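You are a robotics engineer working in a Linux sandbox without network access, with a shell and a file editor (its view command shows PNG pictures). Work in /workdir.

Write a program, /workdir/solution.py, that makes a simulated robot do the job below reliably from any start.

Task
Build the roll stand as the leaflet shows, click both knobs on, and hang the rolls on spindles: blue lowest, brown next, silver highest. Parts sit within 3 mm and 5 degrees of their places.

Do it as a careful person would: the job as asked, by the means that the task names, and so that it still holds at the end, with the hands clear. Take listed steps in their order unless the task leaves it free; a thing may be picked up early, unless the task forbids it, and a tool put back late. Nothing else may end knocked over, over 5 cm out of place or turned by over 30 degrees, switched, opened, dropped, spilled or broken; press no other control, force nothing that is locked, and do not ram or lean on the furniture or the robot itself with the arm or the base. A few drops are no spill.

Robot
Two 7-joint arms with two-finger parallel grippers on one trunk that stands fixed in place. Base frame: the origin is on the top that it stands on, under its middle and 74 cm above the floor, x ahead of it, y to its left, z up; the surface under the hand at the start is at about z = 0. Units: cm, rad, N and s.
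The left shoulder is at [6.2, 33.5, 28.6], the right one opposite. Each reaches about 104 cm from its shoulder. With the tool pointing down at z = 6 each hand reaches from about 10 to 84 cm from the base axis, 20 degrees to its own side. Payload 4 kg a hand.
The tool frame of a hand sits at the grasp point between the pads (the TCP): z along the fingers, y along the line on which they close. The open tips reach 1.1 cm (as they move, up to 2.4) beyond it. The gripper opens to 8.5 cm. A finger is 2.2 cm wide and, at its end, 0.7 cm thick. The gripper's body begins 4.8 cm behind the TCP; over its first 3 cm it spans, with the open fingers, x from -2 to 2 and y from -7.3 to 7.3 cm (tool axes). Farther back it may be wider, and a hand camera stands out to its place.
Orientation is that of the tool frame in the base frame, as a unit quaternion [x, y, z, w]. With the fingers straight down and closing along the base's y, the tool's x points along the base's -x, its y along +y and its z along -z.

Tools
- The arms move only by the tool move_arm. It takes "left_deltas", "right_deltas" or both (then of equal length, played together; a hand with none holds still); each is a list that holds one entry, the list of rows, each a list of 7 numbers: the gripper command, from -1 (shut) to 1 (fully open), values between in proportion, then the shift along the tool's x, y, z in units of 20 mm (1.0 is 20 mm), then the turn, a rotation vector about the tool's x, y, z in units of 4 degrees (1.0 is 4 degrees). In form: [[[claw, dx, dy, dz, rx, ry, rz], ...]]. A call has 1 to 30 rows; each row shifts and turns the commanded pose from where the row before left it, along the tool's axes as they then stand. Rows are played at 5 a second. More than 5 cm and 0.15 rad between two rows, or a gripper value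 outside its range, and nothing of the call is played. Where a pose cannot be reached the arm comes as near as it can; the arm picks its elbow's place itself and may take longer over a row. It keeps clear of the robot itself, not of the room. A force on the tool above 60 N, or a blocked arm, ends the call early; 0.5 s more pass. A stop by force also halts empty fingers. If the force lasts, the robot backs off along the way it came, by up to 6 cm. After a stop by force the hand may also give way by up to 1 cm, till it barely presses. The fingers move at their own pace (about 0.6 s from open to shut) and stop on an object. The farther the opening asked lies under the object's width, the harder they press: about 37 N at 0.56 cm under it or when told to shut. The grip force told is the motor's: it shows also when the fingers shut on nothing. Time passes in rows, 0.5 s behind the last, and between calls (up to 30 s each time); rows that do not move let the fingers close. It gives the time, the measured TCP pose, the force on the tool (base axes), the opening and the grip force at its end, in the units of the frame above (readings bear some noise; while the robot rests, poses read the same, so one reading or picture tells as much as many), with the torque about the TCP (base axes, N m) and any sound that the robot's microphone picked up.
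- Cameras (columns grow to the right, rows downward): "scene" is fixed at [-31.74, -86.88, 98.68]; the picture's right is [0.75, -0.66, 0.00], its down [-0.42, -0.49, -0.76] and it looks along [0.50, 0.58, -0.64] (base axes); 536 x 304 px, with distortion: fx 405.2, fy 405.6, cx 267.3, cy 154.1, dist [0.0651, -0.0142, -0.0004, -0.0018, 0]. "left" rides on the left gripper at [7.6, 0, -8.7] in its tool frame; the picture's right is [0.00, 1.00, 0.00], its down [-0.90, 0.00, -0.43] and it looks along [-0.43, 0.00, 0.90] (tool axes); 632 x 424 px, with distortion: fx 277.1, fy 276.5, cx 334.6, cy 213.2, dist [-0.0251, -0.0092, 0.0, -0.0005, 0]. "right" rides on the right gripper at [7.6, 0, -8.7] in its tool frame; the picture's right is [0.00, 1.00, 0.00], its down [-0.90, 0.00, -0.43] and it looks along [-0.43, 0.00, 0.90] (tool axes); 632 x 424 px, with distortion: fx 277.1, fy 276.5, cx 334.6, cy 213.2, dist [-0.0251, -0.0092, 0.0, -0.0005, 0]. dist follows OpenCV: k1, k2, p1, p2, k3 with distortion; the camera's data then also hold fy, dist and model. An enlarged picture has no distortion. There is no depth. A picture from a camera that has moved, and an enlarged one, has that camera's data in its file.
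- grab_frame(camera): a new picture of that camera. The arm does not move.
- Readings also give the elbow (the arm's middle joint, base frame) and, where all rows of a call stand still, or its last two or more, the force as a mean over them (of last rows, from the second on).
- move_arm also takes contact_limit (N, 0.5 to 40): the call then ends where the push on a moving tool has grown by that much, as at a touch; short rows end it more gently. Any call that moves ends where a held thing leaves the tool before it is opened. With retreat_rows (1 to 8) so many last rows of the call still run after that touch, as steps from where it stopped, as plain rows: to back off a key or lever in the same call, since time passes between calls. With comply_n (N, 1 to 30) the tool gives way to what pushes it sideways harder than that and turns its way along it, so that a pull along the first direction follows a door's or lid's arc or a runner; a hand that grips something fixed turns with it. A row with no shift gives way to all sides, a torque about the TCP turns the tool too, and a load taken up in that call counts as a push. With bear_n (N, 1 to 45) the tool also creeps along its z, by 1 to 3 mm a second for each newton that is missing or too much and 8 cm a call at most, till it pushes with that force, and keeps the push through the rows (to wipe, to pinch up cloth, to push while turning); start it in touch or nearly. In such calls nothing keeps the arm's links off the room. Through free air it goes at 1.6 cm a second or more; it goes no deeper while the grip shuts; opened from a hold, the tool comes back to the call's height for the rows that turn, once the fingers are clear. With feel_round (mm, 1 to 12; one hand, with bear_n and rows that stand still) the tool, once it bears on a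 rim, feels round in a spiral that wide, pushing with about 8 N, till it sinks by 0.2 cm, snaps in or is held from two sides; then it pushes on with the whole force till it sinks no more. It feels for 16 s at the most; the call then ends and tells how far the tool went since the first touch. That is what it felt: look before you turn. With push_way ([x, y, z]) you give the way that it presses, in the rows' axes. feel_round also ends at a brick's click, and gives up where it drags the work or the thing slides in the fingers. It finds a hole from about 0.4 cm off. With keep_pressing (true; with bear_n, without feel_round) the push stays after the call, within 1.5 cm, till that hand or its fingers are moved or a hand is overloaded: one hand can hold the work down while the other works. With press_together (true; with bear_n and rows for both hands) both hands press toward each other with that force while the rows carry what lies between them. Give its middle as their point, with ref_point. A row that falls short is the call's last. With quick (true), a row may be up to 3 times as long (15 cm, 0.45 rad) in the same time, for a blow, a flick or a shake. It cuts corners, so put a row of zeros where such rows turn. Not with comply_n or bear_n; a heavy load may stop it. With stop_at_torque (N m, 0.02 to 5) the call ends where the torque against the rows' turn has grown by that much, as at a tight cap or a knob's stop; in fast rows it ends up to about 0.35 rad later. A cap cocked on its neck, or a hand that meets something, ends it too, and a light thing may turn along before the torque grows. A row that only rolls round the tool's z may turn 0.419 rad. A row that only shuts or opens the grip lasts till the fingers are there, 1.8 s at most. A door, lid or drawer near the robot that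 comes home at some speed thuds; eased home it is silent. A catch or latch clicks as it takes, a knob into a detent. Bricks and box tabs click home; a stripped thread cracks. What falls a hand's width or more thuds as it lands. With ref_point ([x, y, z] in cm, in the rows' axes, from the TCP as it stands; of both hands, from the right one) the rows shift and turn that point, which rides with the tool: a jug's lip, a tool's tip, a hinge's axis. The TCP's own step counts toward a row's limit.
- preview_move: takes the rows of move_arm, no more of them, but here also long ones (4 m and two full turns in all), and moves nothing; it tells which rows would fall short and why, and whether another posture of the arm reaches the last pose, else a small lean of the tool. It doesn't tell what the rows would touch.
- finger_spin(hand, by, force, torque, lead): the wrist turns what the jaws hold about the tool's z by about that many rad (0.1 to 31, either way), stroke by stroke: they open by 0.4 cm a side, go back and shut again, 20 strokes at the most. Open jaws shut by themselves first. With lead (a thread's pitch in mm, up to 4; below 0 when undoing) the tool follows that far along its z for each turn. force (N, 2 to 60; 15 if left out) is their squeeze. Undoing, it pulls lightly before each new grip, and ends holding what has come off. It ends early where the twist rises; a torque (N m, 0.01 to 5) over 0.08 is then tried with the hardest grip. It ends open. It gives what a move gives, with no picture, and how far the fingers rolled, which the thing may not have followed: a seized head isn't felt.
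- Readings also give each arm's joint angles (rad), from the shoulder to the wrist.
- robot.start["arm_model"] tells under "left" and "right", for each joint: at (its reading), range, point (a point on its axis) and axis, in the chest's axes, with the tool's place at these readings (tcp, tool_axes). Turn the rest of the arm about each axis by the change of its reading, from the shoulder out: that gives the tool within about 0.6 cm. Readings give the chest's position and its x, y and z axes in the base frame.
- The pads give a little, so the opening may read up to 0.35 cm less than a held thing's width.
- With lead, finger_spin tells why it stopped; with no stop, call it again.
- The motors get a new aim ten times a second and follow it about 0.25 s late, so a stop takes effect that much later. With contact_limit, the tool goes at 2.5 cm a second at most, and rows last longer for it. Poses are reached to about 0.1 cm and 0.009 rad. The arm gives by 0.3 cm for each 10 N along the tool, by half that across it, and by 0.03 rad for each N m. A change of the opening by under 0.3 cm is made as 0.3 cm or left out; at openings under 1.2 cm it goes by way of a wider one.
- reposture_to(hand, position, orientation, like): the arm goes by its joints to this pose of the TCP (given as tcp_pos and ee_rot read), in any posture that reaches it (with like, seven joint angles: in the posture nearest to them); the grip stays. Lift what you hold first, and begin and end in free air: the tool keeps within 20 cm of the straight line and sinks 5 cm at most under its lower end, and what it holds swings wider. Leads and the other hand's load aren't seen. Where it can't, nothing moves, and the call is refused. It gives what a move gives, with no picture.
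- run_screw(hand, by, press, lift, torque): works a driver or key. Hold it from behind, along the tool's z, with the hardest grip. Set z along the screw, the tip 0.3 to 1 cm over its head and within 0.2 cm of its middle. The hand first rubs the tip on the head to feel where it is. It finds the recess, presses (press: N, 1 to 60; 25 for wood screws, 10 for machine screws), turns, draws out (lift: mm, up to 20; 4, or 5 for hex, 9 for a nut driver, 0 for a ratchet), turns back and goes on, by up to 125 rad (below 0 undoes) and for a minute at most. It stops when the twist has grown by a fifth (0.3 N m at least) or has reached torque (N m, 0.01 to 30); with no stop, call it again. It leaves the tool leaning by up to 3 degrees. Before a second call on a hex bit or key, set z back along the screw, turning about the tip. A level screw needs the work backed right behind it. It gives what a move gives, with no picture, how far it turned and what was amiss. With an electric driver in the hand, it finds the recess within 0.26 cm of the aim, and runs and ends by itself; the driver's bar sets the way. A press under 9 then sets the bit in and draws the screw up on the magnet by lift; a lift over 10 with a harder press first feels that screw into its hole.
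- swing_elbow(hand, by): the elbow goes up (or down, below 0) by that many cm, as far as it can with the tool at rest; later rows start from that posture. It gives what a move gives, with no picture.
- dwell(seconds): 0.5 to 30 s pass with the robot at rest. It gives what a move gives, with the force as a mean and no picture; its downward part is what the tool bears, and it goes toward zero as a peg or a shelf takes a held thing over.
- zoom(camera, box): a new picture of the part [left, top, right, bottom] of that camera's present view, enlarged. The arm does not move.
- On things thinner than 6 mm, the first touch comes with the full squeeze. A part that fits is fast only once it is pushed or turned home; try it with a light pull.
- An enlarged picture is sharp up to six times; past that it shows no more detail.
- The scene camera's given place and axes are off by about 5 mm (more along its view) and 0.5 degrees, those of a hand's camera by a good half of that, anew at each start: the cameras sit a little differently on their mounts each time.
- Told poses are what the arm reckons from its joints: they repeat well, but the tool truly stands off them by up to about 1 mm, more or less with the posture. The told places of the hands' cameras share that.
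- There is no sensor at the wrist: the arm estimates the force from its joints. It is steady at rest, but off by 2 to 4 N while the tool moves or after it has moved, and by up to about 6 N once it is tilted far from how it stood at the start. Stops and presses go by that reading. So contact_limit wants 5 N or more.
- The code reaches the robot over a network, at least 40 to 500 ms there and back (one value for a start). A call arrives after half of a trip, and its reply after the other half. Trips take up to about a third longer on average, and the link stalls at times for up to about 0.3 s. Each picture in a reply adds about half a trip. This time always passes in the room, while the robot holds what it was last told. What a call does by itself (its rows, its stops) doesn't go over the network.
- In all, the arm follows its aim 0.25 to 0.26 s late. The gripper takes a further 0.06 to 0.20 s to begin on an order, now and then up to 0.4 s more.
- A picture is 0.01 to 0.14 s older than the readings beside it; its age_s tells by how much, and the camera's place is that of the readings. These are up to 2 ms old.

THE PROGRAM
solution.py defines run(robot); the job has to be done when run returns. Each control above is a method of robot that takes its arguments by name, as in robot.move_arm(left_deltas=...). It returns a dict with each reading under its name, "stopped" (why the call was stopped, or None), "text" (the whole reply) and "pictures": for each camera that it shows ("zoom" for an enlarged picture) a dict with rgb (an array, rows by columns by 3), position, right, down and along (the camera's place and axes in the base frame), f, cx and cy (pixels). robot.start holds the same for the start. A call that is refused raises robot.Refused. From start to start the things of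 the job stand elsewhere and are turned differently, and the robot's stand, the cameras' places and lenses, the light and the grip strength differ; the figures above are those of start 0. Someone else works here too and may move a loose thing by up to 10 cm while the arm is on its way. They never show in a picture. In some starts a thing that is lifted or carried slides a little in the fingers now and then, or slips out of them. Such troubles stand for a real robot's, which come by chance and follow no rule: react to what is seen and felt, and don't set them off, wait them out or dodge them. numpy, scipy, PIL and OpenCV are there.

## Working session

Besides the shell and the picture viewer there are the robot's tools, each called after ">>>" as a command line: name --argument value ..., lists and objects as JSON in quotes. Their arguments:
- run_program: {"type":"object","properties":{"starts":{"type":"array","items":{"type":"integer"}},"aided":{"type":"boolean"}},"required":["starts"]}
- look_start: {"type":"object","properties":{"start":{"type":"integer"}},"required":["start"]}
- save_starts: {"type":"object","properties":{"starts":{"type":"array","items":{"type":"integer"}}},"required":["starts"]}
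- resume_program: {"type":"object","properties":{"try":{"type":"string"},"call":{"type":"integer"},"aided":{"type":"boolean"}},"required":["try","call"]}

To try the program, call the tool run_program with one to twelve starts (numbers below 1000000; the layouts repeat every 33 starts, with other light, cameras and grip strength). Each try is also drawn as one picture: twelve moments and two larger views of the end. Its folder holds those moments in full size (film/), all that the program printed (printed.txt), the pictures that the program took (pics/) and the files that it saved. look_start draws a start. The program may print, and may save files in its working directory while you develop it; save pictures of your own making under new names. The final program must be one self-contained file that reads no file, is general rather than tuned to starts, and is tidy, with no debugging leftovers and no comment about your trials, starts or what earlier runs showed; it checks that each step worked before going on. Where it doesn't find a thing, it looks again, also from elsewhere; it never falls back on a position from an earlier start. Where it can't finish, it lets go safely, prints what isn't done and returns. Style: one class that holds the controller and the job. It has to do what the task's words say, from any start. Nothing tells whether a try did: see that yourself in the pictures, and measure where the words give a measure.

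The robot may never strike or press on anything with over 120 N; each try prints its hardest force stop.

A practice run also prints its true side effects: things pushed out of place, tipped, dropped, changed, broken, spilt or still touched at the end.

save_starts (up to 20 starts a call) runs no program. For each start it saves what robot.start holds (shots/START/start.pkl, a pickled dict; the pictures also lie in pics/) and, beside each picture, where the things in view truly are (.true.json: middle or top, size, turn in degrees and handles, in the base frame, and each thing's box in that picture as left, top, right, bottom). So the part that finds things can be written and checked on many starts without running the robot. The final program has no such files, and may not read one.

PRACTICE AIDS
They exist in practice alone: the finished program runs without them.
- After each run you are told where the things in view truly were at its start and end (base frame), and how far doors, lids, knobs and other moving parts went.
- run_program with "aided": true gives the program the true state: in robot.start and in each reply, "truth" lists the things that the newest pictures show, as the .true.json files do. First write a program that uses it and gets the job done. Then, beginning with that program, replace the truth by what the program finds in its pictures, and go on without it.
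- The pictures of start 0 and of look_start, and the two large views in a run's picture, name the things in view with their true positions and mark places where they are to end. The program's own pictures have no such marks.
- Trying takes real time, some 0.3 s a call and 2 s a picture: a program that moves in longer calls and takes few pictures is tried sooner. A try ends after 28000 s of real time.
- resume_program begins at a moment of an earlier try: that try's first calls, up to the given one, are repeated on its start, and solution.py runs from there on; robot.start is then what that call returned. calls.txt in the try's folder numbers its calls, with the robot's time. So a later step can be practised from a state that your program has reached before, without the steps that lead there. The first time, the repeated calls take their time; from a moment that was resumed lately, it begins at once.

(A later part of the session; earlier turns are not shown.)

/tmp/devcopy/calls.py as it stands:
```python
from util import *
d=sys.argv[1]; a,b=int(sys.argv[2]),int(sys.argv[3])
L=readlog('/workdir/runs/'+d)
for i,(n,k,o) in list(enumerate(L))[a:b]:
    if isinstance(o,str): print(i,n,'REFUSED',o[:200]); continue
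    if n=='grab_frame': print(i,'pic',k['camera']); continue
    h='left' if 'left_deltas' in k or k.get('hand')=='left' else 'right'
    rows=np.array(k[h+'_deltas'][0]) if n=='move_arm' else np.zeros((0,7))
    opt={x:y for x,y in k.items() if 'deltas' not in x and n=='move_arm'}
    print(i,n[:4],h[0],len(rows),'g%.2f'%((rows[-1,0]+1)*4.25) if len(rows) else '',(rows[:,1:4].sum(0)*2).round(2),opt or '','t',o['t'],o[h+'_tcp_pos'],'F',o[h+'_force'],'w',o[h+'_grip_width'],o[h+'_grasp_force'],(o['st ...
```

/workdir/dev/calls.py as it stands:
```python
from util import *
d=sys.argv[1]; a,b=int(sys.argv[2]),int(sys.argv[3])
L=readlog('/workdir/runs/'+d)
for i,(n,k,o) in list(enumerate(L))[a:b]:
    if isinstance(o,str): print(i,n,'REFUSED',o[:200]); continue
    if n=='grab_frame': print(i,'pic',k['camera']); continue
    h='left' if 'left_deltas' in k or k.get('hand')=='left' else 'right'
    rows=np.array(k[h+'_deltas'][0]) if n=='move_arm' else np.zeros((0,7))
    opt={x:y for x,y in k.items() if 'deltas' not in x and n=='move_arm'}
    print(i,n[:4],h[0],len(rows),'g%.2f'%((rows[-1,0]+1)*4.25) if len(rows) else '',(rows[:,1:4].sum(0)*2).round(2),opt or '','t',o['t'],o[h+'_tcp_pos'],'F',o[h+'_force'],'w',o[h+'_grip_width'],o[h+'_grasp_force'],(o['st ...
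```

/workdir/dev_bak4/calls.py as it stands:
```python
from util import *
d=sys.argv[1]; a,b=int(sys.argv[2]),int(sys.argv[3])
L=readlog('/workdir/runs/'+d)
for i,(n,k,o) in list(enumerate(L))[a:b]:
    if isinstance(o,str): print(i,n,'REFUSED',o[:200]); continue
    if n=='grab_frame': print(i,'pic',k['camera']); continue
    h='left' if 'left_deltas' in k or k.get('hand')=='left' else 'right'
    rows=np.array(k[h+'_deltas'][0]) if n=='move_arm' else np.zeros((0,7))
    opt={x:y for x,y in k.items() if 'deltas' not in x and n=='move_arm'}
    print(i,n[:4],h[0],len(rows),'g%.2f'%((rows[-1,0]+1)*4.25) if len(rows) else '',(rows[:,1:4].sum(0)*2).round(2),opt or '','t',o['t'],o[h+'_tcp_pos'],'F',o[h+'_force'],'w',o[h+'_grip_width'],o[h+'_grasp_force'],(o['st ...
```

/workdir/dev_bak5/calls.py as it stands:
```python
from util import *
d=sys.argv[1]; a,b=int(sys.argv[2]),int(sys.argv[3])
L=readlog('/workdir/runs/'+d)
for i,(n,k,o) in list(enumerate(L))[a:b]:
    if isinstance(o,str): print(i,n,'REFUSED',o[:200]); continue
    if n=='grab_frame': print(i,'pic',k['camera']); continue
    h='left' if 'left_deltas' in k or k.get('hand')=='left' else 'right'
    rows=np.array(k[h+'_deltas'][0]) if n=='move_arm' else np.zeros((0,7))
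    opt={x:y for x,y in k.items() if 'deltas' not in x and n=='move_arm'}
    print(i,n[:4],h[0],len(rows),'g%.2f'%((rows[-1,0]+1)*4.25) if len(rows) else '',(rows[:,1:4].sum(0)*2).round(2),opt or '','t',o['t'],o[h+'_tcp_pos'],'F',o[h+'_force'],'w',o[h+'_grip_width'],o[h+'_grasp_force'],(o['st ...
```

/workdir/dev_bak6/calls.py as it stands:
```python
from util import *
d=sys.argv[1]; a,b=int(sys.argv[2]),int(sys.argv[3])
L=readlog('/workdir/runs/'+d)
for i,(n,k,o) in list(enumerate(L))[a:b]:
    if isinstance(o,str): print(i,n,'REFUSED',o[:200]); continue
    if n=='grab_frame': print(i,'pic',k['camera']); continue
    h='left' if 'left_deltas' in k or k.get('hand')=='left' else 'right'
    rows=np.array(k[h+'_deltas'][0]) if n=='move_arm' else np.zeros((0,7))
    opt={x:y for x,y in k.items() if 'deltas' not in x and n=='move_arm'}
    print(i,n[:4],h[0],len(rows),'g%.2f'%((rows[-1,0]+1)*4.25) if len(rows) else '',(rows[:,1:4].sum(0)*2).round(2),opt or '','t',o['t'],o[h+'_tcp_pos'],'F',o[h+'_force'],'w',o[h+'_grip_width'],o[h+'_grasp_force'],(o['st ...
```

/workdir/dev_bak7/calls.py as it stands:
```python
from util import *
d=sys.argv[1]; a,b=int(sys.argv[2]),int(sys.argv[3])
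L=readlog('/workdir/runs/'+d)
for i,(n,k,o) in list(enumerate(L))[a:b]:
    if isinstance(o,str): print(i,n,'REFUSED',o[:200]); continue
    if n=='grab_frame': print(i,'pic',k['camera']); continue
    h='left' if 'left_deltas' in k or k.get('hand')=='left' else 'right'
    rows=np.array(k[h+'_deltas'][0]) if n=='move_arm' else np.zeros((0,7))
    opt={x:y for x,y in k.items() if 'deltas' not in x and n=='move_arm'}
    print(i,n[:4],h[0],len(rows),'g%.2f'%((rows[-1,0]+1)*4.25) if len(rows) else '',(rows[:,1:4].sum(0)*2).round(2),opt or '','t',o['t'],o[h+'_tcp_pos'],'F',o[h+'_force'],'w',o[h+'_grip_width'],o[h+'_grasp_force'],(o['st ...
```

>>> run_program --starts '[172,173]' --aided true

```text
start 172: the program ran to its end; ended at 1388 s after 629 calls; force stops 0; side effects: wraps foil is still touched; picture: runs/026_start172/film.png
truly, at the start (base frame, cm): roll stand base middle [24.6, -3.7, 1.0], turned -91.0 degrees; stepped end panel middle [37.7, 31.9, 8.9], turned -86.0 degrees; stepped end panel middle [42.4, 32.2, 8.9], turned -86.0 degrees; roll spindle middle [22.9, -34.4, 2.6], turned -91.0 degrees; small freezer bag roll middle [25.2, 31.0, 3.8], turned -86.0 degrees; roll spindle middle [27.7, -34.5, 2.6], turned -91.0 degrees; small parchment roll middle [32.5, 31.5, 3.9], turned -86.0 degrees; roll spindle middle [32.5, -34.6, 2.6], turned -91.0 degrees; small foil roll middle [7.8, 19.2, 2.3], turned -28.0 degrees; notched rail middle [43.0, -34.7, 2.5], turned -91.0 degrees; tie bar middle [37.8, -34.7, 2.3], turned -91.0 degrees; stud knob middle [17.8, -40.7, 2.1], turned 110.0 degrees; stud knob middle [15.6, -25.4, 2.1], turned -26.0 degrees; roll stand leaflet middle [57.0, -7.0, 13.3], turned -90.0 degrees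; grey draining board middle [30.2, -34.5, 1.2], turned -91.0 degrees
truly, at the end (base frame, cm): roll stand base middle [24.6, -3.6, 1.0], turned -91.0 degrees; stepped end panel middle [24.7, 7.6, 8.9], turned 179.0 degrees; stepped end panel middle [24.4, -15.0, 8.9], turned 179.0 degrees; roll spindle middle [22.9, -34.4, 2.6], turned -91.0 degrees; small freezer bag roll middle [25.2, 31.0, 3.8], turned -86.0 degrees; roll spindle middle [27.7, -34.5, 2.6], turned -91.0 degrees; small parchment roll middle [32.5, 31.5, 3.9], turned -86.0 degrees; roll spindle middle [47.4, 16.9, 0.8], turned -108.0 degrees; small foil roll middle [27.9, -5.8, 33.1], turned -118.0 degrees; notched rail middle [33.7, -3.8, 4.7], turned -91.0 degrees; tie bar middle [15.1, -3.5, 15.1], turned -91.0 degrees; stud knob middle [15.3, 7.7, 16.6], turned -44.0 degrees; stud knob middle [15.0, -14.8, 16.6], turned -28.0 degrees; grey draining board middle [29.2, 31.3, 1.8], turned -86.0 degrees; roll stand leaflet middle [57.0, -7.0, 13.3], turned -90.0 degrees; grey draining board middle [30.2, -34.5, 1.2], turned -91.0 degrees
Trouble: the knob 1 slipped out of the right hand.
Trouble: no hand could take the knob 1 where it lay.
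Trouble: the knob 1 is not where it was.
Trouble: no hand could take the knob 1 where it lay.
Trouble: the left hand has no proper hold on the knob 1 (0.0).
Trouble: the knob 1 is not where it was.
Trouble: the spindle 3 slipped out of the left hand.
Trouble: the silver slipped out of the right hand.
Trouble: the silver slipped out of the right hand.
Trouble: no clear way for the right arm.
Trouble: no clear way for the left arm.
Trouble: no clear way for the left arm.
Trouble: no clear way for the left arm.
Trouble: no clear way for the left arm.
Giving up: the silver could not be put in its place. Not in place: silver, brown, blue.
Trouble: no clear way for the right arm.
3164 2726 1387.6

start 173: the program ran to its end; ended at 1679 s after 668 calls; force stops 0; side effects: wraps foil was dropped, not set down; wraps paper was dropped, not set down; picture: runs/026_start173/film.png
truly, at the start (base frame, cm): roll stand base middle [29.5, -1.3, 1.0], turned -88.0 degrees; stepped end panel middle [39.0, 31.9, 8.9], turned -88.0 degrees; stepped end panel middle [43.7, 32.1, 8.9], turned -88.0 degrees; roll spindle middle [23.7, -37.0, 2.6], turned -90.0 degrees; small freezer bag roll middle [26.5, 31.5, 3.8], turned -88.0 degrees; roll spindle middle [28.5, -37.0, 2.6], turned -90.0 degrees; small parchment roll middle [33.8, 31.7, 3.9], turned -88.0 degrees; roll spindle middle [33.3, -37.0, 2.6], turned -90.0 degrees; small foil roll middle [10.7, 20.8, 2.4], turned -12.0 degrees; notched rail middle [43.8, -37.0, 2.5], turned -90.0 degrees; tie bar middle [38.6, -37.0, 2.3], turned -90.0 degrees; stud knob middle [16.2, -28.5, 2.1], turned -84.0 degrees; stud knob middle [10.9, -24.7, 1.1], turned 18.0 degrees; roll stand leaflet middle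 [58.0, 1.2, 13.3], turned -89.0 degrees; grey draining board middle [31.0, -37.0, 1.2], turned -90.0 degrees
truly, at the end (base frame, cm): roll stand base middle [29.5, -1.3, 1.0], turned -87.0 degrees; stepped end panel middle [30.1, -12.5, 8.9], turned -178.0 degrees; stepped end panel middle [28.9, 10.0, 8.9], turned -178.0 degrees; roll spindle middle [23.7, -37.0, 2.6], turned -90.0 degrees; small freezer bag roll middle [26.5, 31.6, 3.8], turned -89.0 degrees; roll spindle middle [24.1, -1.7, 10.3], turned -87.0 degrees; small parchment roll middle [61.8, 34.0, 2.1], turned -84.0 degrees; roll spindle middle [33.3, -37.0, 2.6], turned -90.0 degrees; small foil roll middle [24.0, -1.7, 9.7], turned 93.0 degrees; notched rail middle [38.7, -0.8, 4.7], turned -87.0 degrees; tie bar middle [20.2, -1.7, 15.1], turned -87.0 degrees; stud knob middle [20.7, -12.9, 16.6], turned 171.0 degrees; stud knob middle [19.6, 9.6, 16.6], turned 21.0 degrees; grey draining board middle [30.5, 31.6, 1.8], turned -88.0 degrees; roll stand leaflet middle [58.1, 1.3, 13.3], turned -89.0 degrees
Trouble: the knob 2 slipped out of the left hand.
Trouble: the spindle 2 slipped out of the left hand.
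Trouble: the right hand is needed for the spindle.
Trouble: the silver slipped out of the right hand.
Trouble: the right hand has no proper hold on the spindle 2 (0.0).
Trouble: the silver slipped out of the left hand.
Trouble: the brown slipped out of the left hand.
Trouble: no hand could take the brown where it lay.
Trouble: no hand could take the brown where it lay.
Trouble: no hand could take the brown where it lay.
Trouble: no hand could take the brown where it lay.
Trouble: no hand could take the brown where it lay.
Trouble: no hand could take the brown where it lay.
Trouble: no hand could take the brown where it lay.
Giving up: the brown could not be put in its place. Not in place: brown, blue.
3824 3355 1678.8
```

```bash
cd /workdir; sed -n '/DROP knob/,$p' runs/026_start172/verbose.txt | grep -v "^  stand\|^stand\|^  hand.*\] 0\.[0-9]* \[" | cut -c1-200 | head -90; cut -c1-60 /tmp/blind_all.txt | grep -v OK; wc -l /tmp/blind_all.txt
```

```text
  bore 0.46 0.85DROP knob 181 [19.23  4.7  20.23] [-0.04  0.    1.  ]
Trouble: the knob 1 slipped out of the right hand.
knob 1 0.28 [19.2  5.3  3.9]
 examine knob 1 2 [0.41 0.33 0.2  0.23 0.23 0.25 0.31 0.3  0.23 0.28 0.33 0.38 0.35 0.27] [19.15  4.95  3.05] [0. 0. 1.]
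  bore 0.95 1.20  bore 0.95 1.06FOUND 209 knob 1 [19.16  4.95  3.05] [0. 0. 1.] [([19.1, 5.0, 3.1], 78.0, 0), ([15.1, -14.8, 16.6], -28.0, 0)]
  drag left [20.05  4.6   6.42] [22.28  0.74  6.42] 40
Trouble: no hand could take the knob 1 where it lay.
knob 1 0.27 [20.2  2.5  3.6]
 examine knob 1 2 [0.14 0.15 0.13 0.15 0.14 0.14 0.13 0.11 0.18 0.13 0.09 0.16 0.18 0.13] [20.18  2.54  3.92] [ 0.4  -0.92 -0.  ]
  bore -0.13 0.97  bore -0.03 0.94FOUND 237 knob 1 [20.18  2.54  3.92] [ 0.4  -0.92 -0.  ] [([20.4, 2.6, 3.0], 22.0, 90), ([15.1, -14.8, 16.6], -28.0, 0)]
knob left 10.28 486.9
 pick knob 1 left [ 0.23 -0.26 -0.05 -0.    0.01 -0.32] 0.09 12
Trouble: the knob 1 is not where it was.
knob 1 0.36 [20.5  2.7  2.9]
 examine knob 1 2 [0.26 0.2  0.21 0.21 0.17 0.29 0.31 0.16 0.2  0.22 0.18 0.34 0.35 0.24] [20.39  2.61  2.9 ] [ 0.4  -0.92 -0.01]
  bore 0.12 0.95  bore -0.07 0.88FOUND 262 knob 1 [20.39  2.61  3.05] [ 0.4  -0.92 -0.01] [([20.4, 2.6, 3.0], 22.0, 90), ([15.1, -14.8, 16.6], -28.0, 0)]
  drag left [20.89  1.72  5.58] [23.13 -2.15  5.58] 20
Trouble: no hand could take the knob 1 where it lay.
knob 1 0.34 [21.1  2.   3.1]
 examine knob 1 2 [0.27 0.19 0.19 0.23 0.23 0.23 0.24 0.25 0.21 0.18 0.25 0.25 0.29 0.23] [21.07  1.9   3.1 ] [ 0.51 -0.86 -0.01]
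  bore -0.00 0.64  bore -0.17 0.94FOUND 294 knob 1 [21.08  1.9   3.05] [ 0.51 -0.86 -0.01] [([21.1, 1.9, 3.2], -9.0, 130), ([15.1, -14.8, 16.6], -28.0, 0)]
knob left 11.67 649.9
 pick knob 1 left [-0.09 -0.07 -0.18  0.    0.03  0.11] 0.2 13
Trouble: the left hand has no proper hold on the knob 1 (0.0).
knob 1 0.27 [19.2  5.1  6.3]
 examine knob 1 2 [0.23 0.19 0.11 0.18 0.2  0.18 0.21 0.12 0.14 0.22 0.23 0.25 0.21 0.16] [19.04  5.33  6.4 ] [-0.01 -1.   -0.  ]
  bore -0.27 0.85  bore 0.16 0.92FOUND 321 knob 1 [19.05  5.33  6.4 ] [-0.01 -1.   -0.  ] [([19.5, 4.1, 3.0], 52.0, 90), ([15.1, -14.8, 16.6], -28.0, 0)]
knob right 10.23 712.9
 pick knob 1 right [ 0.18 -0.13  0.06 -0.   -0.01 -0.15] 0.03 12
Trouble: the knob 1 is not where it was.
knob 1 0.33 [19.5  4.2  2.9]
 examine knob 1 2 [0.24 0.15 0.18 0.22 0.19 0.15 0.23 0.23 0.18 0.19 0.2  0.18 0.3  0.3 ] [19.51  4.03  2.96] [ 0.79 -0.61 -0.01]
  bore 0.23 0.93  bore 0.24 0.93FOUND 348 knob 1 [19.51  4.03  3.05] [ 0.79 -0.61 -0.01] [([19.5, 4.1, 3.0], 52.0, 90), ([15.1, -14.8, 16.6], -28.0, 0)]
knob left 12.04 781.4
 pick knob 1 left [ 0.    0.03 -0.1   0.   -0.04  0.24] 0.28 13
  hand [-0.15  0.01  0.24  1.46  0.01] 0.33
  bore 0.16 0.99  hand [ 0.01 -0.02 -0.01 -0.81  0.01] 0.35 [ 0.06 -0.11  0.08  0.13  0.05] 0.38
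 examine knob 1 2 [0.4  0.39 0.22 0.23 0.23 0.21 0.24 0.23 0.22 0.26 0.27 0.25 0.26 0.24] [24.69 -3.6   2.98] [0.   0.01 1.  ]
  bore 0.96 1.23  bore 0.96 1.23knob right 0.89 841.9
 pick knob 1 right [ 0.04  0.03  0.08 -0.1  -0.01 -0.  ] 0.39 13
  hand [ 0.07  0.04 -0.14 -1.16  0.  ] 0.25
  bore 0.84 1.07  hand [ 0.07  0.06 -0.11 -1.65  0.  ] 0.23 [-0.15  0.05  0.18 -0.08  0.09] 0.30
  ([0.05 0.02] 1.17)  ([-0.03  0.01] 0.13)  push 0.30624623052919375 [-2.0, -1.2, 20.9] snap
  confirm knob 1 0.45 0.27 [ 0.16 -0.06  0.2   0.18 -0.17  0.11]
# 412 silver
silver right 3.84 883.4
 pick silver right [-0.   -0.23  0.12  0.   -0.24 -0.04] 0.45 48
  (0.33 3.35 5.6)  (0.43 3.35 7.4)  (0.53 3.35 10.3)  hand [-0.02  0.04  0.13  0.06  0.14] 0.39
spindle left 2.01 916.3
 pick spindle 3 left [-0.07  0.08  0.03 -0.    0.04 -0.04] 0.5 33
  hand [ 0.05 -0.01 -0.13  0.42  0.12] 0.46
  meet [ 34. -16.  25.] 0 15 -90
DROP spindle 438 [42.01  7.47 26.43] [ 0.   -0.97 -0.24]
Trouble: the spindle 3 slipped out of the left hand.
  hand [-0.05  0.04  0.21  0.07  0.11] 0.44
  inside 0.09 [10.23 -0.16 -0.28]
spindle 3 0.49 [42.4  9.8  1.4]
 examine spindle 3 2 [0.5] [42.4   9.79  1.47] [-0.    1.    0.04]
FOUND 460 spindle 3 [42.4   9.79  1.47] [-0.    1.    0.04] [([22.9, -34.4, 2.6], -91.0, 10), ([27.7, -34.5, 2.6], -91.0, 10), ([42.4, 9.7, 1.4], -90.0, 15)]
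spindle left 2.78 987.2
 pick spindle 3 left [ 0.05  0.07 -0.08  0.   -0.02  0.14] 0.5 37
  hand [ 0.03 -0.02 -0.15 -1.64 -0.12] 0.43
  meet [ 34. -16.  25.] 0 27 -90
  begun 0.39 0.39 None
  thread [ 0.03 -0.15  0.08 -0.    0.29  0.23] [0.5, 1.6, -0.3]
  hang 62.0 0.3 1036.4
DROP silver+spindle 492 [22.7  -5.24 25.78] [-0.01 -1.    0.  ]
Trouble: the silver slipped out of the right hand.
silver 0.44 [19.  -4.5 12.3]
 examine silver 2 [0.54] [19.07 -4.44 12.32] [-0.01 -0.99  0.11]
FOUND 510 silver [19.07 -4.44 12.32] [-0.01 -0.99  0.11] [([19.1, -4.4, 12.4], -90.0, 153)]
spindle 3 0.36 [19.1 -4.8 12.5]
 examine spindle 3 2 [0.48] [19.14 -4.74 12.46] [ 0.01  1.   -0.05]
FOUND 519 spindle 3 [19.14 -4.74 12.46] [ 0.01  1.   -0.05] [([22.9, -34.4, 2.6], -91.0, 10), ([27.7, -34.5, 2.6], -91.0, 10), ([19.1, -4.8, 12.4], -90.0, 162)]
silver right 10.13 1092.8
 pick silver right [ 0.06 -0.12  0.16 -0.01 -0.51 -0.31] 0.31 46
  (0.33 3.43 7.2)  (0.43 3.43 9.5)  (0.53 3.4 11.9)  hand [-0.02 -0.2   0.08 -0.44  0.35] 0.24 SLID
Trouble: the silver slipped out of the right hand.
silver 0.41 [23.6 -3.4  7.1]
 examine silver 2 [0.4] [23.62 -3.39  7.04] [ 0.43  0.83 -0.35]
FOUND 550 silver [23.62 -3.39  7.04] [ 0.43  0.83 -0.35] [([23.6, -3.3, 7.1], -117.0, 90)]
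spindle 3 0.36 [22.9 -5.1  8.1]
 examine spindle 3 2 [0.44] [22.82 -5.15  8.1 ] [ 0.46  0.81 -0.37]
FOUND 559 spindle 3 [22.82 -5.15  8.1 ] [ 0.46  0.81 -0.37] [([22.9, -34.4, 2.6], -91.0, 10), ([27.7, -34.5, 2.6], -91.0, 10), ([22.9, -5.1, 8.1], -119.0, 66)]
silver right 5.61 1188.5
 pick silver right [ 0.09 -0.01  0.09 -0.01 -0.27 -0.13] 0.49 48
  (0.33 3.35 4.1)  (0.43 3.35 7.2)  (0.53 3.32 9.8)  (0.63 3.32 11.9)  hand [0.07 0.04 0.25 0.01 0.15] 0.46
  meet [ 34. -16.  25.] 8 26 -90
Trouble: no clear way for the right arm.
Trouble: no clear way for the left arm.
28 TROUBLE the left hand did not get there (joint limit) t=2
30 /tmp/blind_all.txt
```

```bash
cd /workdir; sed -n '/DROP knob/,$p' runs/026_start173/verbose.txt | grep -v "^  stand\|^stand\|^  hand.*\] 0\.[0-9]* \[" | cut -c1-200 | head -100
```

```text
  bore 0.66 1.13DROP knob 150 [ 20.2  -17.51  26.57] [-0.02 -0.02  1.  ]
Trouble: the knob 2 slipped out of the left hand.
knob 2 0.49 [  6.1 -20.9   1.4]
 examine knob 2 2 [0.49 0.37 0.18 0.29 0.27 0.3  0.24 0.31 0.24 0.29 0.32 0.28 0.32 0.3 ] [  5.99 -21.02   1.2 ] [-0.    0.02  1.  ]
  bore 0.77 1.02  bore 0.77 1.00FOUND 171 knob 2 [  5.99 -21.02   1.05] [-0.    0.02  1.  ] [([6.0, -21.0, 1.1], 168.0, 0), ([10.9, -24.7, 1.1], 18.0, 0)]
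knob left 0.99 406.9
 pick knob 2 left [ 0.04 -0.02  0.02 -0.02 -0.07  0.  ] 0.46 13
  hand [-0.02  0.04 -0.07 -1.1   0.  ] 0.39
  bore 0.83 1.23  hand [-0.03  0.05 -0.06 -0.96  0.  ] 0.35 [-0.03 -0.07 -0.01  0.07 -0.07] 0.14
  ([-0.07 -0.03] 1.13)  ([0.08 0.08] 1.22)  ([ 0.02 -0.19] 1.21)  ([-0.15  0.13] 0.16)  push -0.014100004471284677 [-1.6, 1.9, 24.5] snap
  confirm knob 2 0.52 0.25 [ 0.23 -0.05  0.06  0.12 -0.09  0.16]
# 209 knob
knob left 3.44 477.9
 pick knob 1 left [-0.   -0.1  -0.09 -0.18  0.08 -0.01] 0.42 12
  hand [-0.16  0.05  0.13 -0.3  -0.  ] 0.40
  bore 0.65 0.63  hand [-0.11  0.04  0.07 -0.72 -0.  ] 0.38 [-0.01  0.04  0.02  0.24  0.05] 0.28
  ([-0.02 -0.07] 1.04)  ([0.01 0.  ] 1.16)  ([-0.09 -0.14] 0.09)  push 0.07077064497843821 [-2.0, 0.0, 1.4] snap
  confirm knob 1 0.43 0.11 [ 0.09 -0.07 -0.02 -0.05 -0.21  0.01]
# 238 silver
silver right 4.67 526.9
 pick silver right [-0.18 -0.1   0.23 -0.   -0.76  0.01] 0.36 48
  (0.33 3.39 11.2)  hand [-0.05  0.04  0.16 -0.2   0.08] 0.41
spindle left 2.35 577.0
 pick spindle 2 left [ 0.   -0.05 -0.13  0.   -0.03  0.11] 0.52 33
  hand [ 0.02  0.03 -0.17 -0.99 -0.2 ] 0.45
  meet [ 34. -16.  25.] 0 16 -90
DROP spindle 264 [44.53  6.28 23.63] [ 0.83 -0.52 -0.2 ]
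Trouble: the spindle 2 slipped out of the left hand.
  hand [ 0.11  0.05  0.19 -0.71  0.07] 0.40
  inside 0.06 [12.73 -0.23 -0.02]
spindle 2 0.54 [42.1  9.3  1.3]
 examine spindle 2 2 [0.55] [42.13  9.33  1.41] [-0.21  0.98  0.04]
FOUND 286 spindle 2 [42.13  9.33  1.41] [-0.21  0.98  0.04] [([23.7, -37.0, 2.6], -90.0, 10), ([42.1, 9.3, 1.4], -78.0, 75), ([33.3, -37.0, 2.6], -90.0, 10)]
Trouble: the right hand is needed for the spindle.
spindle left 7.11 703.7
 pick spindle 2 left [-0.04 -0.01 -0.08  0.   -0.43 -0.03] 0.49 56
  hand [ 0.04  0.04 -0.19  0.3   0.01] 0.35
  meet [34. 16. 25.] 1 25 90
 pick spindle 2 right [-0.05  0.03  0.05  0.    0.13 -0.14] 0.49 37
  hand [ 0.02  0.05 -0.05  0.39 -0.23] 0.36
  meet [ 34. -16.  25.] 24 26 90
 pick spindle 2 left [-0.   -0.15 -0.25 -0.   -0.31  0.21] 0.53 36
  hand [-0.04  0.06  0.03 -0.19 -0.11] 0.51
silver right 4.73 784.1
 pick silver right [-0.01 -0.18 -0.02 -0.    0.16 -0.17] 0.32 48
  (0.33 3.44 10.6)  hand [-0.04  0.09 -0.09  0.23  0.09] 0.42
  meet [ 34. -16.  25.] 0 25 -90
  begun 0.49 0.5 None
  thread [ 0.39 -0.06  0.22  0.   -0.38  0.06] [-0.5, 1.4, -0.5]
  hang 54.0 0.3 863.2
DROP silver+spindle 372 [25.79 -1.43 24.01] [ 0.05 -1.    0.  ]
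Trouble: the silver slipped out of the right hand.
silver 0.47 [23.9 -1.5  9.9]
 examine silver 2 [0.53] [23.92 -1.5   9.94] [ 0.06 -1.   -0.01]
FOUND 390 silver [23.92 -1.5   9.94] [ 0.06 -1.   -0.01] [([24.0, -1.5, 9.7], 94.0, 180)]
spindle 2 0.18 [24.1 -1.4 10.1]
spindle 2 0.2 [24.1 -1.4 10.1]
 examine spindle 2 2 [0.45] [23.94 -1.45 10.51] [ 0.05 -1.   -0.02]
FOUND 423 spindle 2 [23.94 -1.45 10.51] [ 0.05 -1.   -0.02] [([23.7, -37.0, 2.6], -90.0, 10), ([24.0, -1.4, 10.3], -87.0, 135), ([33.3, -37.0, 2.6], -90.0, 10)]
silver left 8.6 1033.8
 pick silver left [-0.02 -0.27 -0.08  0.   -0.57 -0.99] 0.39 48
  (0.33 3.44 11.6)  hand [ 0.    0.05  0.26 -0.94 -0.03] 0.39
  hand [ 0.12  0.04  0.13 -3.6  -0.23] 0.32
  inside 0.24 [ 8.67  0.07 -0.59]
  meet [34. 16. 25.] 7 26 -90
 pick spindle 2 right [-0.07 -0.26 -0.03 -0.   -0.08 -1.  ] 0.06 36
Trouble: the right hand has no proper hold on the spindle 2 (0.0).
  hand [-0.14  0.04 -0.36 -0.58  0.08] 0.15
  inside 0.11 [-14.18  -0.06  -0.45]
spindle 2 0.35 [43.   7.2  1.6]
 examine spindle 2 2 [0.41] [43.13  7.14  1.6 ] [-0.27  0.96  0.05]
FOUND 471 spindle 2 [43.13  7.14  1.6 ] [-0.27  0.96  0.05] [([23.7, -37.0, 2.6], -90.0, 10), ([43.1, 7.1, 1.3], 106.0, 105), ([33.3, -37.0, 2.6], -90.0, 10)]
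spindle right 4.35 1185.7
 pick spindle 2 right [-0.03 -0.04 -0.19  0.   -0.42  0.16] 0.56 33
  hand [-0.17  0.09  0.2  -2.06 -0.06] 0.39
  meet [34. 16. 25.] 16 30 -50
  hand [ 0.11  0.01 -0.02 -0.8   0.14] 0.11 SLID [-0.01  0.    0.01 -0.03 -0.04] 0.27
  begun 0.09 0.08 None
Trouble: the silver slipped out of the left hand.
  hand [-0.01 -0.03  0.03 -0.09  0.11] 0.34
silver 0.4 [30.4 23.8  4.9]
 examine silver 2 [0.46] [30.32 23.85  4.87] [-0.03  1.    0.05]
FOUND 519 silver [30.32 23.85  4.87] [-0.03  1.    0.05] [([30.4, 23.8, 4.9], -88.0, 98)]
silver left 11.02 1304.2
 pick silver left [ 0.32 -0.05  0.29  0.   -0.01 -0.02] 0.42 39
  (0.33 3.44 11.1)  hand [-0.12  0.01  0.23  0.22 -0.02] 0.64
  meet [34. 16. 25.] 15 30 -50
  begun 0.47 0.46 None
  thread [-0.19  0.09  0.09 -0.   -0.94 -0.37] [3.5, 0.9, -0.3]
  hang 54.0 0.3 1364.4
  lower -0.05 [-0.5, -1.1, -0.3] False 0.23
  confirm silver 0.36 0.2 [ 0.16 -0.02  0.11 -0.13  0.04 -0.02]
  confirm spindle 2 0.28 0.29 [ 0.26 -0.06  0.1  -0.14 -0.08  0.07]
spindle right 1.56 1395.8
 pick spindle 2 right [-0.21 -0.04  0.04  0.    0.03  0.52] 0.37 14
  confirm silver 0.26 0.21 [ 0.12  0.03 -0.11  0.16 -0.3  -0.18]
  confirm spindle 2 0.28 0.45 [ 0.27  0.03  0.26  0.16 -0.2   0.51]
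spindle right 1.74 1427.5
 pick spindle 2 right [-0.3  -0.22  0.01 -0.    0.    0.49] 0.18 14
  confirm silver 0.25 0.25 [ 0.1  -0.01 -0.2   0.21 -0.17 -0.18]
```

```bash
cd /workdir; sed -n '/DROP knob/,$p' runs/026_start173/verbose.txt | grep -v "^  stand\|^stand\|^  hand.*\] 0\.[0-9]* \[" | cut -c1-200 | sed -n '101,125p'; sed -n '/meet \[ 34. -16.  25.\] 8 26/,$p' runs/026_start172/verbose.txt | cut -c1-200; cd dev; python3 calls.py 026_start172 525 540 | cut -c1-200;  python3 calls.py 026_start172 570 600 | cut -c1-200 | grep -v pic; tail -12 /tmp/blind_28.txt | cut -c1-200
```

```text
  confirm spindle 2 0.19 0.35 [ 0.23  0.01  0.16  0.21 -0.23  0.61]
# 594 brown
brown left 2.1 1450.2
 pick brown left [ 0.31 -0.17  0.13  0.   -0.32  0.07] 0.77 50
  (0.33 4.16 6.9)  (0.43 4.16 10.6)  hand [-0.    0.06  0.1  -0.09  0.06] 0.70
spindle right 2.21 1479.2
DROP brown 608 [38.81 31.94 15.79] [ 0.    1.   -0.05]
Trouble: the brown slipped out of the left hand.
brown 0.61 [61.9 34.   2. ]
 examine brown 2 [0.62] [61.78 33.98  2.06] [-0.1  1.  -0. ]
FOUND 629 brown [61.78 33.98  2.06] [-0.1  1.  -0. ] [([61.8, 34.0, 2.1], -84.0, 90)]
Trouble: no hand could take the brown where it lay.
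Trouble: no hand could take the brown where it lay.
Trouble: no hand could take the brown where it lay.
Trouble: no hand could take the brown where it lay.
Trouble: no hand could take the brown where it lay.
Trouble: no hand could take the brown where it lay.
Trouble: no hand could take the brown where it lay.
Giving up: the brown could not be put in its place. Not in place: brown, blue.
  meet [ 34. -16.  25.] 8 26 -90
Trouble: no clear way for the right arm.
Trouble: no clear way for the left arm.
Trouble: no clear way for the left arm.
Trouble: no clear way for the left arm.
Trouble: no clear way for the left arm.
Giving up: the silver could not be put in its place. Not in place: silver, brown, blue.
Trouble: no clear way for the right arm.
525 move r 11 g5.10 [-0.01  0.02  5.04] {'contact_limit': 10} t 1133.1 [20.54, 3.2, 13.01] F [0.2, -1.3, 1.3] w 5.13 0.0  
526 move r 1 g3.80 [0. 0. 0.]  t 1134.1 [20.54, 3.2, 12.99] F [0.8, -1.6, 1.3] w 3.83 0.0  
527 move r 1 g3.17 [0. 0. 0.]  t 1135.1 [20.58, 3.21, 13.04] F [-0.3, -1.4, 2.2] w 3.43 7.2  
528 move r 1 g3.80 [0. 0. 0.]  t 1136.3 [20.59, 3.21, 13.03] F [0.6, -1.7, 1.2] w 3.83 0.0  
529 move r 1 g3.07 [0. 0. 0.]  t 1137.3 [20.58, 3.21, 13.05] F [0.4, -1.8, 2.0] w 3.43 9.5  
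530 move r 1 g3.80 [0. 0. 0.]  t 1138.2 [20.58, 3.21, 13.04] F [0.7, -1.9, 1.4] w 3.81 0.1  
531 move r 1 g2.97 [0. 0. 0.]  t 1139.2 [20.57, 3.21, 13.06] F [0.3, -1.7, 1.7] w 3.4 11.9  
532 move r 3 g2.97 [-0.19 -1.   -1.84]  t 1140.7 [21.24, 3.21, 15.0] F [0.5, 0.0, 0.2] w 3.35 11.1  
533 move r 3 g2.97 [-0.43 -2.33 -4.29]  t 1141.9 [22.57, 3.26, 19.78] F [2.3, -0.5, -0.6] w 3.56 15.4  
534 pic right
535 move r 15 g2.97 [-11.86  15.95 -14.52]  t 1145.2 [29.37, -4.73, 23.3] F [-1.3, -0.5, 0.6] w 2.83 0.1 stopped in row 7 (right hand): the held thing left the tool; the comma 
536 move l 1 g8.50 [0. 0. 0.]  t 1146.0 [33.91, 37.31, 30.02] F [1.0, -0.8, -0.6] w 8.53 0.1  
537 move r 1 g8.50 [0. 0. 0.]  t 1147.1 [29.37, -4.73, 23.3] F [-1.1, -0.4, 0.5] w 8.48 0.1  
538 move r 14 g8.50 [ 4.4  -9.68 -4.36]  t 1150.5 [21.69, 1.39, 30.43] F [1.4, -1.6, 1.1] w 8.48 0.1  
539 pic right
570 move r 1 g2.97 [0. 0. 0.]  t 1231.6 [23.93, -2.8, 8.5] F [1.0, -1.2, 2.2] w 3.32 9.8  
571 move r 1 g3.80 [0. 0. 0.]  t 1232.5 [23.93, -2.8, 8.49] F [0.9, -1.5, 2.1] w 3.81 0.1  
572 move r 1 g2.87 [0. 0. 0.]  t 1233.5 [23.93, -2.79, 8.5] F [0.8, -1.3, 2.3] w 3.32 11.9  
573 move r 4 g2.87 [-0.58  1.49 -1.37]  t 1235.2 [25.21, -3.53, 9.97] F [-1.5, -1.6, 0.0] w 3.32 12.8  
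574 move r 3 g2.87 [-1.34  3.47 -3.19]  t 1236.3 [28.14, -5.25, 13.48] F [0.8, -0.9, -0.4] w 3.32 12.5  
576 move l 1 g8.50 [0. 0. 0.]  t 1239.2 [33.91, 37.31, 30.02] F [0.9, -1.0, -0.7] w 8.53 0.1  
577 move r 15 g2.87 [-2.44  0.02 -6.56] {'contact_limit': 25} t 1242.7 [28.2, -5.19, 20.51] F [-1.1, -2.1, 1.4] w 3.32 11.8  
578 move l 10 g8.50 [12.67  0.03 -3.7 ]  t 1250.3 [29.43, 24.58, 31.99] F [0.4, 1.0, -1.4] w 8.53 0.0  
579 move l 14 g8.50 [ 13.73 -23.95  -3.56]  t 1252.0 [28.1, 13.55, 31.06] F [0.7, 4.5, 2.4] w 8.48 0.1  
580 move l 13 g8.50 [ 20.29 -22.64  -3.91]  t 1255.4 [2.31, -1.18, 34.27] F [1.0, 0.4, -0.3] w 8.53 0.1  
581 move l 7 g8.50 [-12.39  12.57   0.75]  t 1258.4 [14.46, -1.64, 31.8] F [-0.1, 0.4, -0.6] w 8.53 0.1  
582 move l 5 g8.50 [0.52 4.91 4.97]  t 1261.1 [16.77, 2.93, 27.26] F [-0.5, -0.7, -0.4] w 8.53 0.1  
583 move l 5 g8.50 [-4.14 -0.85 -3.71]  t 1265.2 [17.92, 0.95, 28.35] F [-0.1, -0.5, -1.6] w 8.48 0.1  
584 repo l 0  [0. 0. 0.]  t 1269.7 [-0.66, 12.45, 37.01] F [0.5, 0.8, -1.7] w 8.53 0.1  
585 move l 10 g8.50 [-24.29   6.21  -3.97]  t 1271.3 [7.98, 6.05, 32.01] F [-0.7, -0.4, 0.6] w 8.53 0.0  
586 move l 1 g8.50 [0. 0. 0.]  t 1272.0 [7.93, 6.08, 32.02] F [-0.7, -0.6, 0.4] w 8.53 0.0  
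587 move l 6 g8.50 [11.25  2.01  4.75]  t 1276.2 [-0.29, 15.27, 33.66] F [0.4, -1.2, -1.0] w 8.53 0.1  
588 move l 14 g8.50 [-21.7    8.12 -16.4 ]  t 1279.5 [22.69, 25.96, 40.36] F [-0.3, -1.4, -0.4] w 8.53 0.0  
589 move l 10 g8.50 [-17.64 -19.98   3.23]  t 1282.1 [44.08, 37.24, 29.94] F [-0.8, -0.1, -0.4] w 8.48 0.0  
590 move l 14 g8.50 [29.95 16.09 10.19]  t 1290.7 [15.5, 21.46, 26.04] F [1.6, 0.1, -0.9] w 8.53 0.0  
591 move l 9 g8.50 [ -5.27 -21.37  -8.34]  t 1292.7 [20.13, 4.78, 29.46] F [0.0, -0.1, -0.2] w 8.48 0.1  
592 move l 8 g8.50 [ 10.74 -17.29  -1.47]  t 1295.1 [2.11, -2.72, 34.53] F [1.5, 0.5, -0.5] w 8.53 0.0  
593 move l 8 g8.50 [-11.24  14.17   0.13]  t 1297.0 [13.47, -2.35, 31.68] F [-1.1, 0.3, -0.8] w 8.53 0.0  
594 move l 9 g8.50 [22.09 -1.5  -1.56]  t 1299.7 [0.95, 13.05, 40.62] F [0.8, -1.0, -0.7] w 8.53 0.1  
595 move l 10 g8.50 [-24.85   6.8    0.92]  t 1303.1 [12.23, 2.44, 32.9] F [-1.1, 0.3, -0.3] w 8.48 0.1  
596 move l 5 g8.50 [-0.07  5.61  4.92]  t 1305.3 [15.65, 7.78, 29.02] F [-0.6, -0.5, -0.2] w 8.48 0.1  
597 move l 6 g8.50 [-7.91 -3.96 -3.78]  t 1306.3 [16.6, 5.11, 28.78] F [-0.4, 1.3, -1.2] w 8.53 0.2  
598 move l 1 g8.50 [0. 0. 0.]  t 1307.0 [16.59, 5.16, 28.78] F [-0.3, 1.4, -1.2] w 8.53 0.0  
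599 move l 14 g8.50 [-0.  0. -7.] {'contact_limit': 25} t 1311.1 [16.45, 2.98, 35.4] F [-0.2, -0.7, -2.3] w 8.53 0.0  
    self.relay(knob, goals)
    ~~~~~~~~~~^^^^^^^^^^^^^
  File "/tmp/bl/rs.py", line 2098, in relay
    self.pick(plan)
    ~~~~~~~~~^^^^^^
  File "/tmp/bl/rs.py", line 1661, in pick
    self.move(plan.hand, shift(*share * way) @ self.tool[plan.hand], step=step)
    ~~~~~~~~~^^^^^^^^^^^^^^^^^^^^^^^^^^^^^^^^^^^^^^^^^^^^^^^^^^^^^^^^^^^^^^^^^^
  File "/tmp/bl/rs.py", line 926, in move
    raise Trouble(f"the {hand} hand did not get there ({stopped})")
rs.Trouble: the left hand did not get there (joint limit)
 {'left': (array([21.826,  5.38 ,  5.278]), array([ 0.784,  0.481, -0.139,  2.473,  1.383, -0.095,  0.831])), 'right': (array([37.372, -4.153, 28.064]), array([ 0.646,  0.312, -0.127,  1.574,  0.04 , 
```

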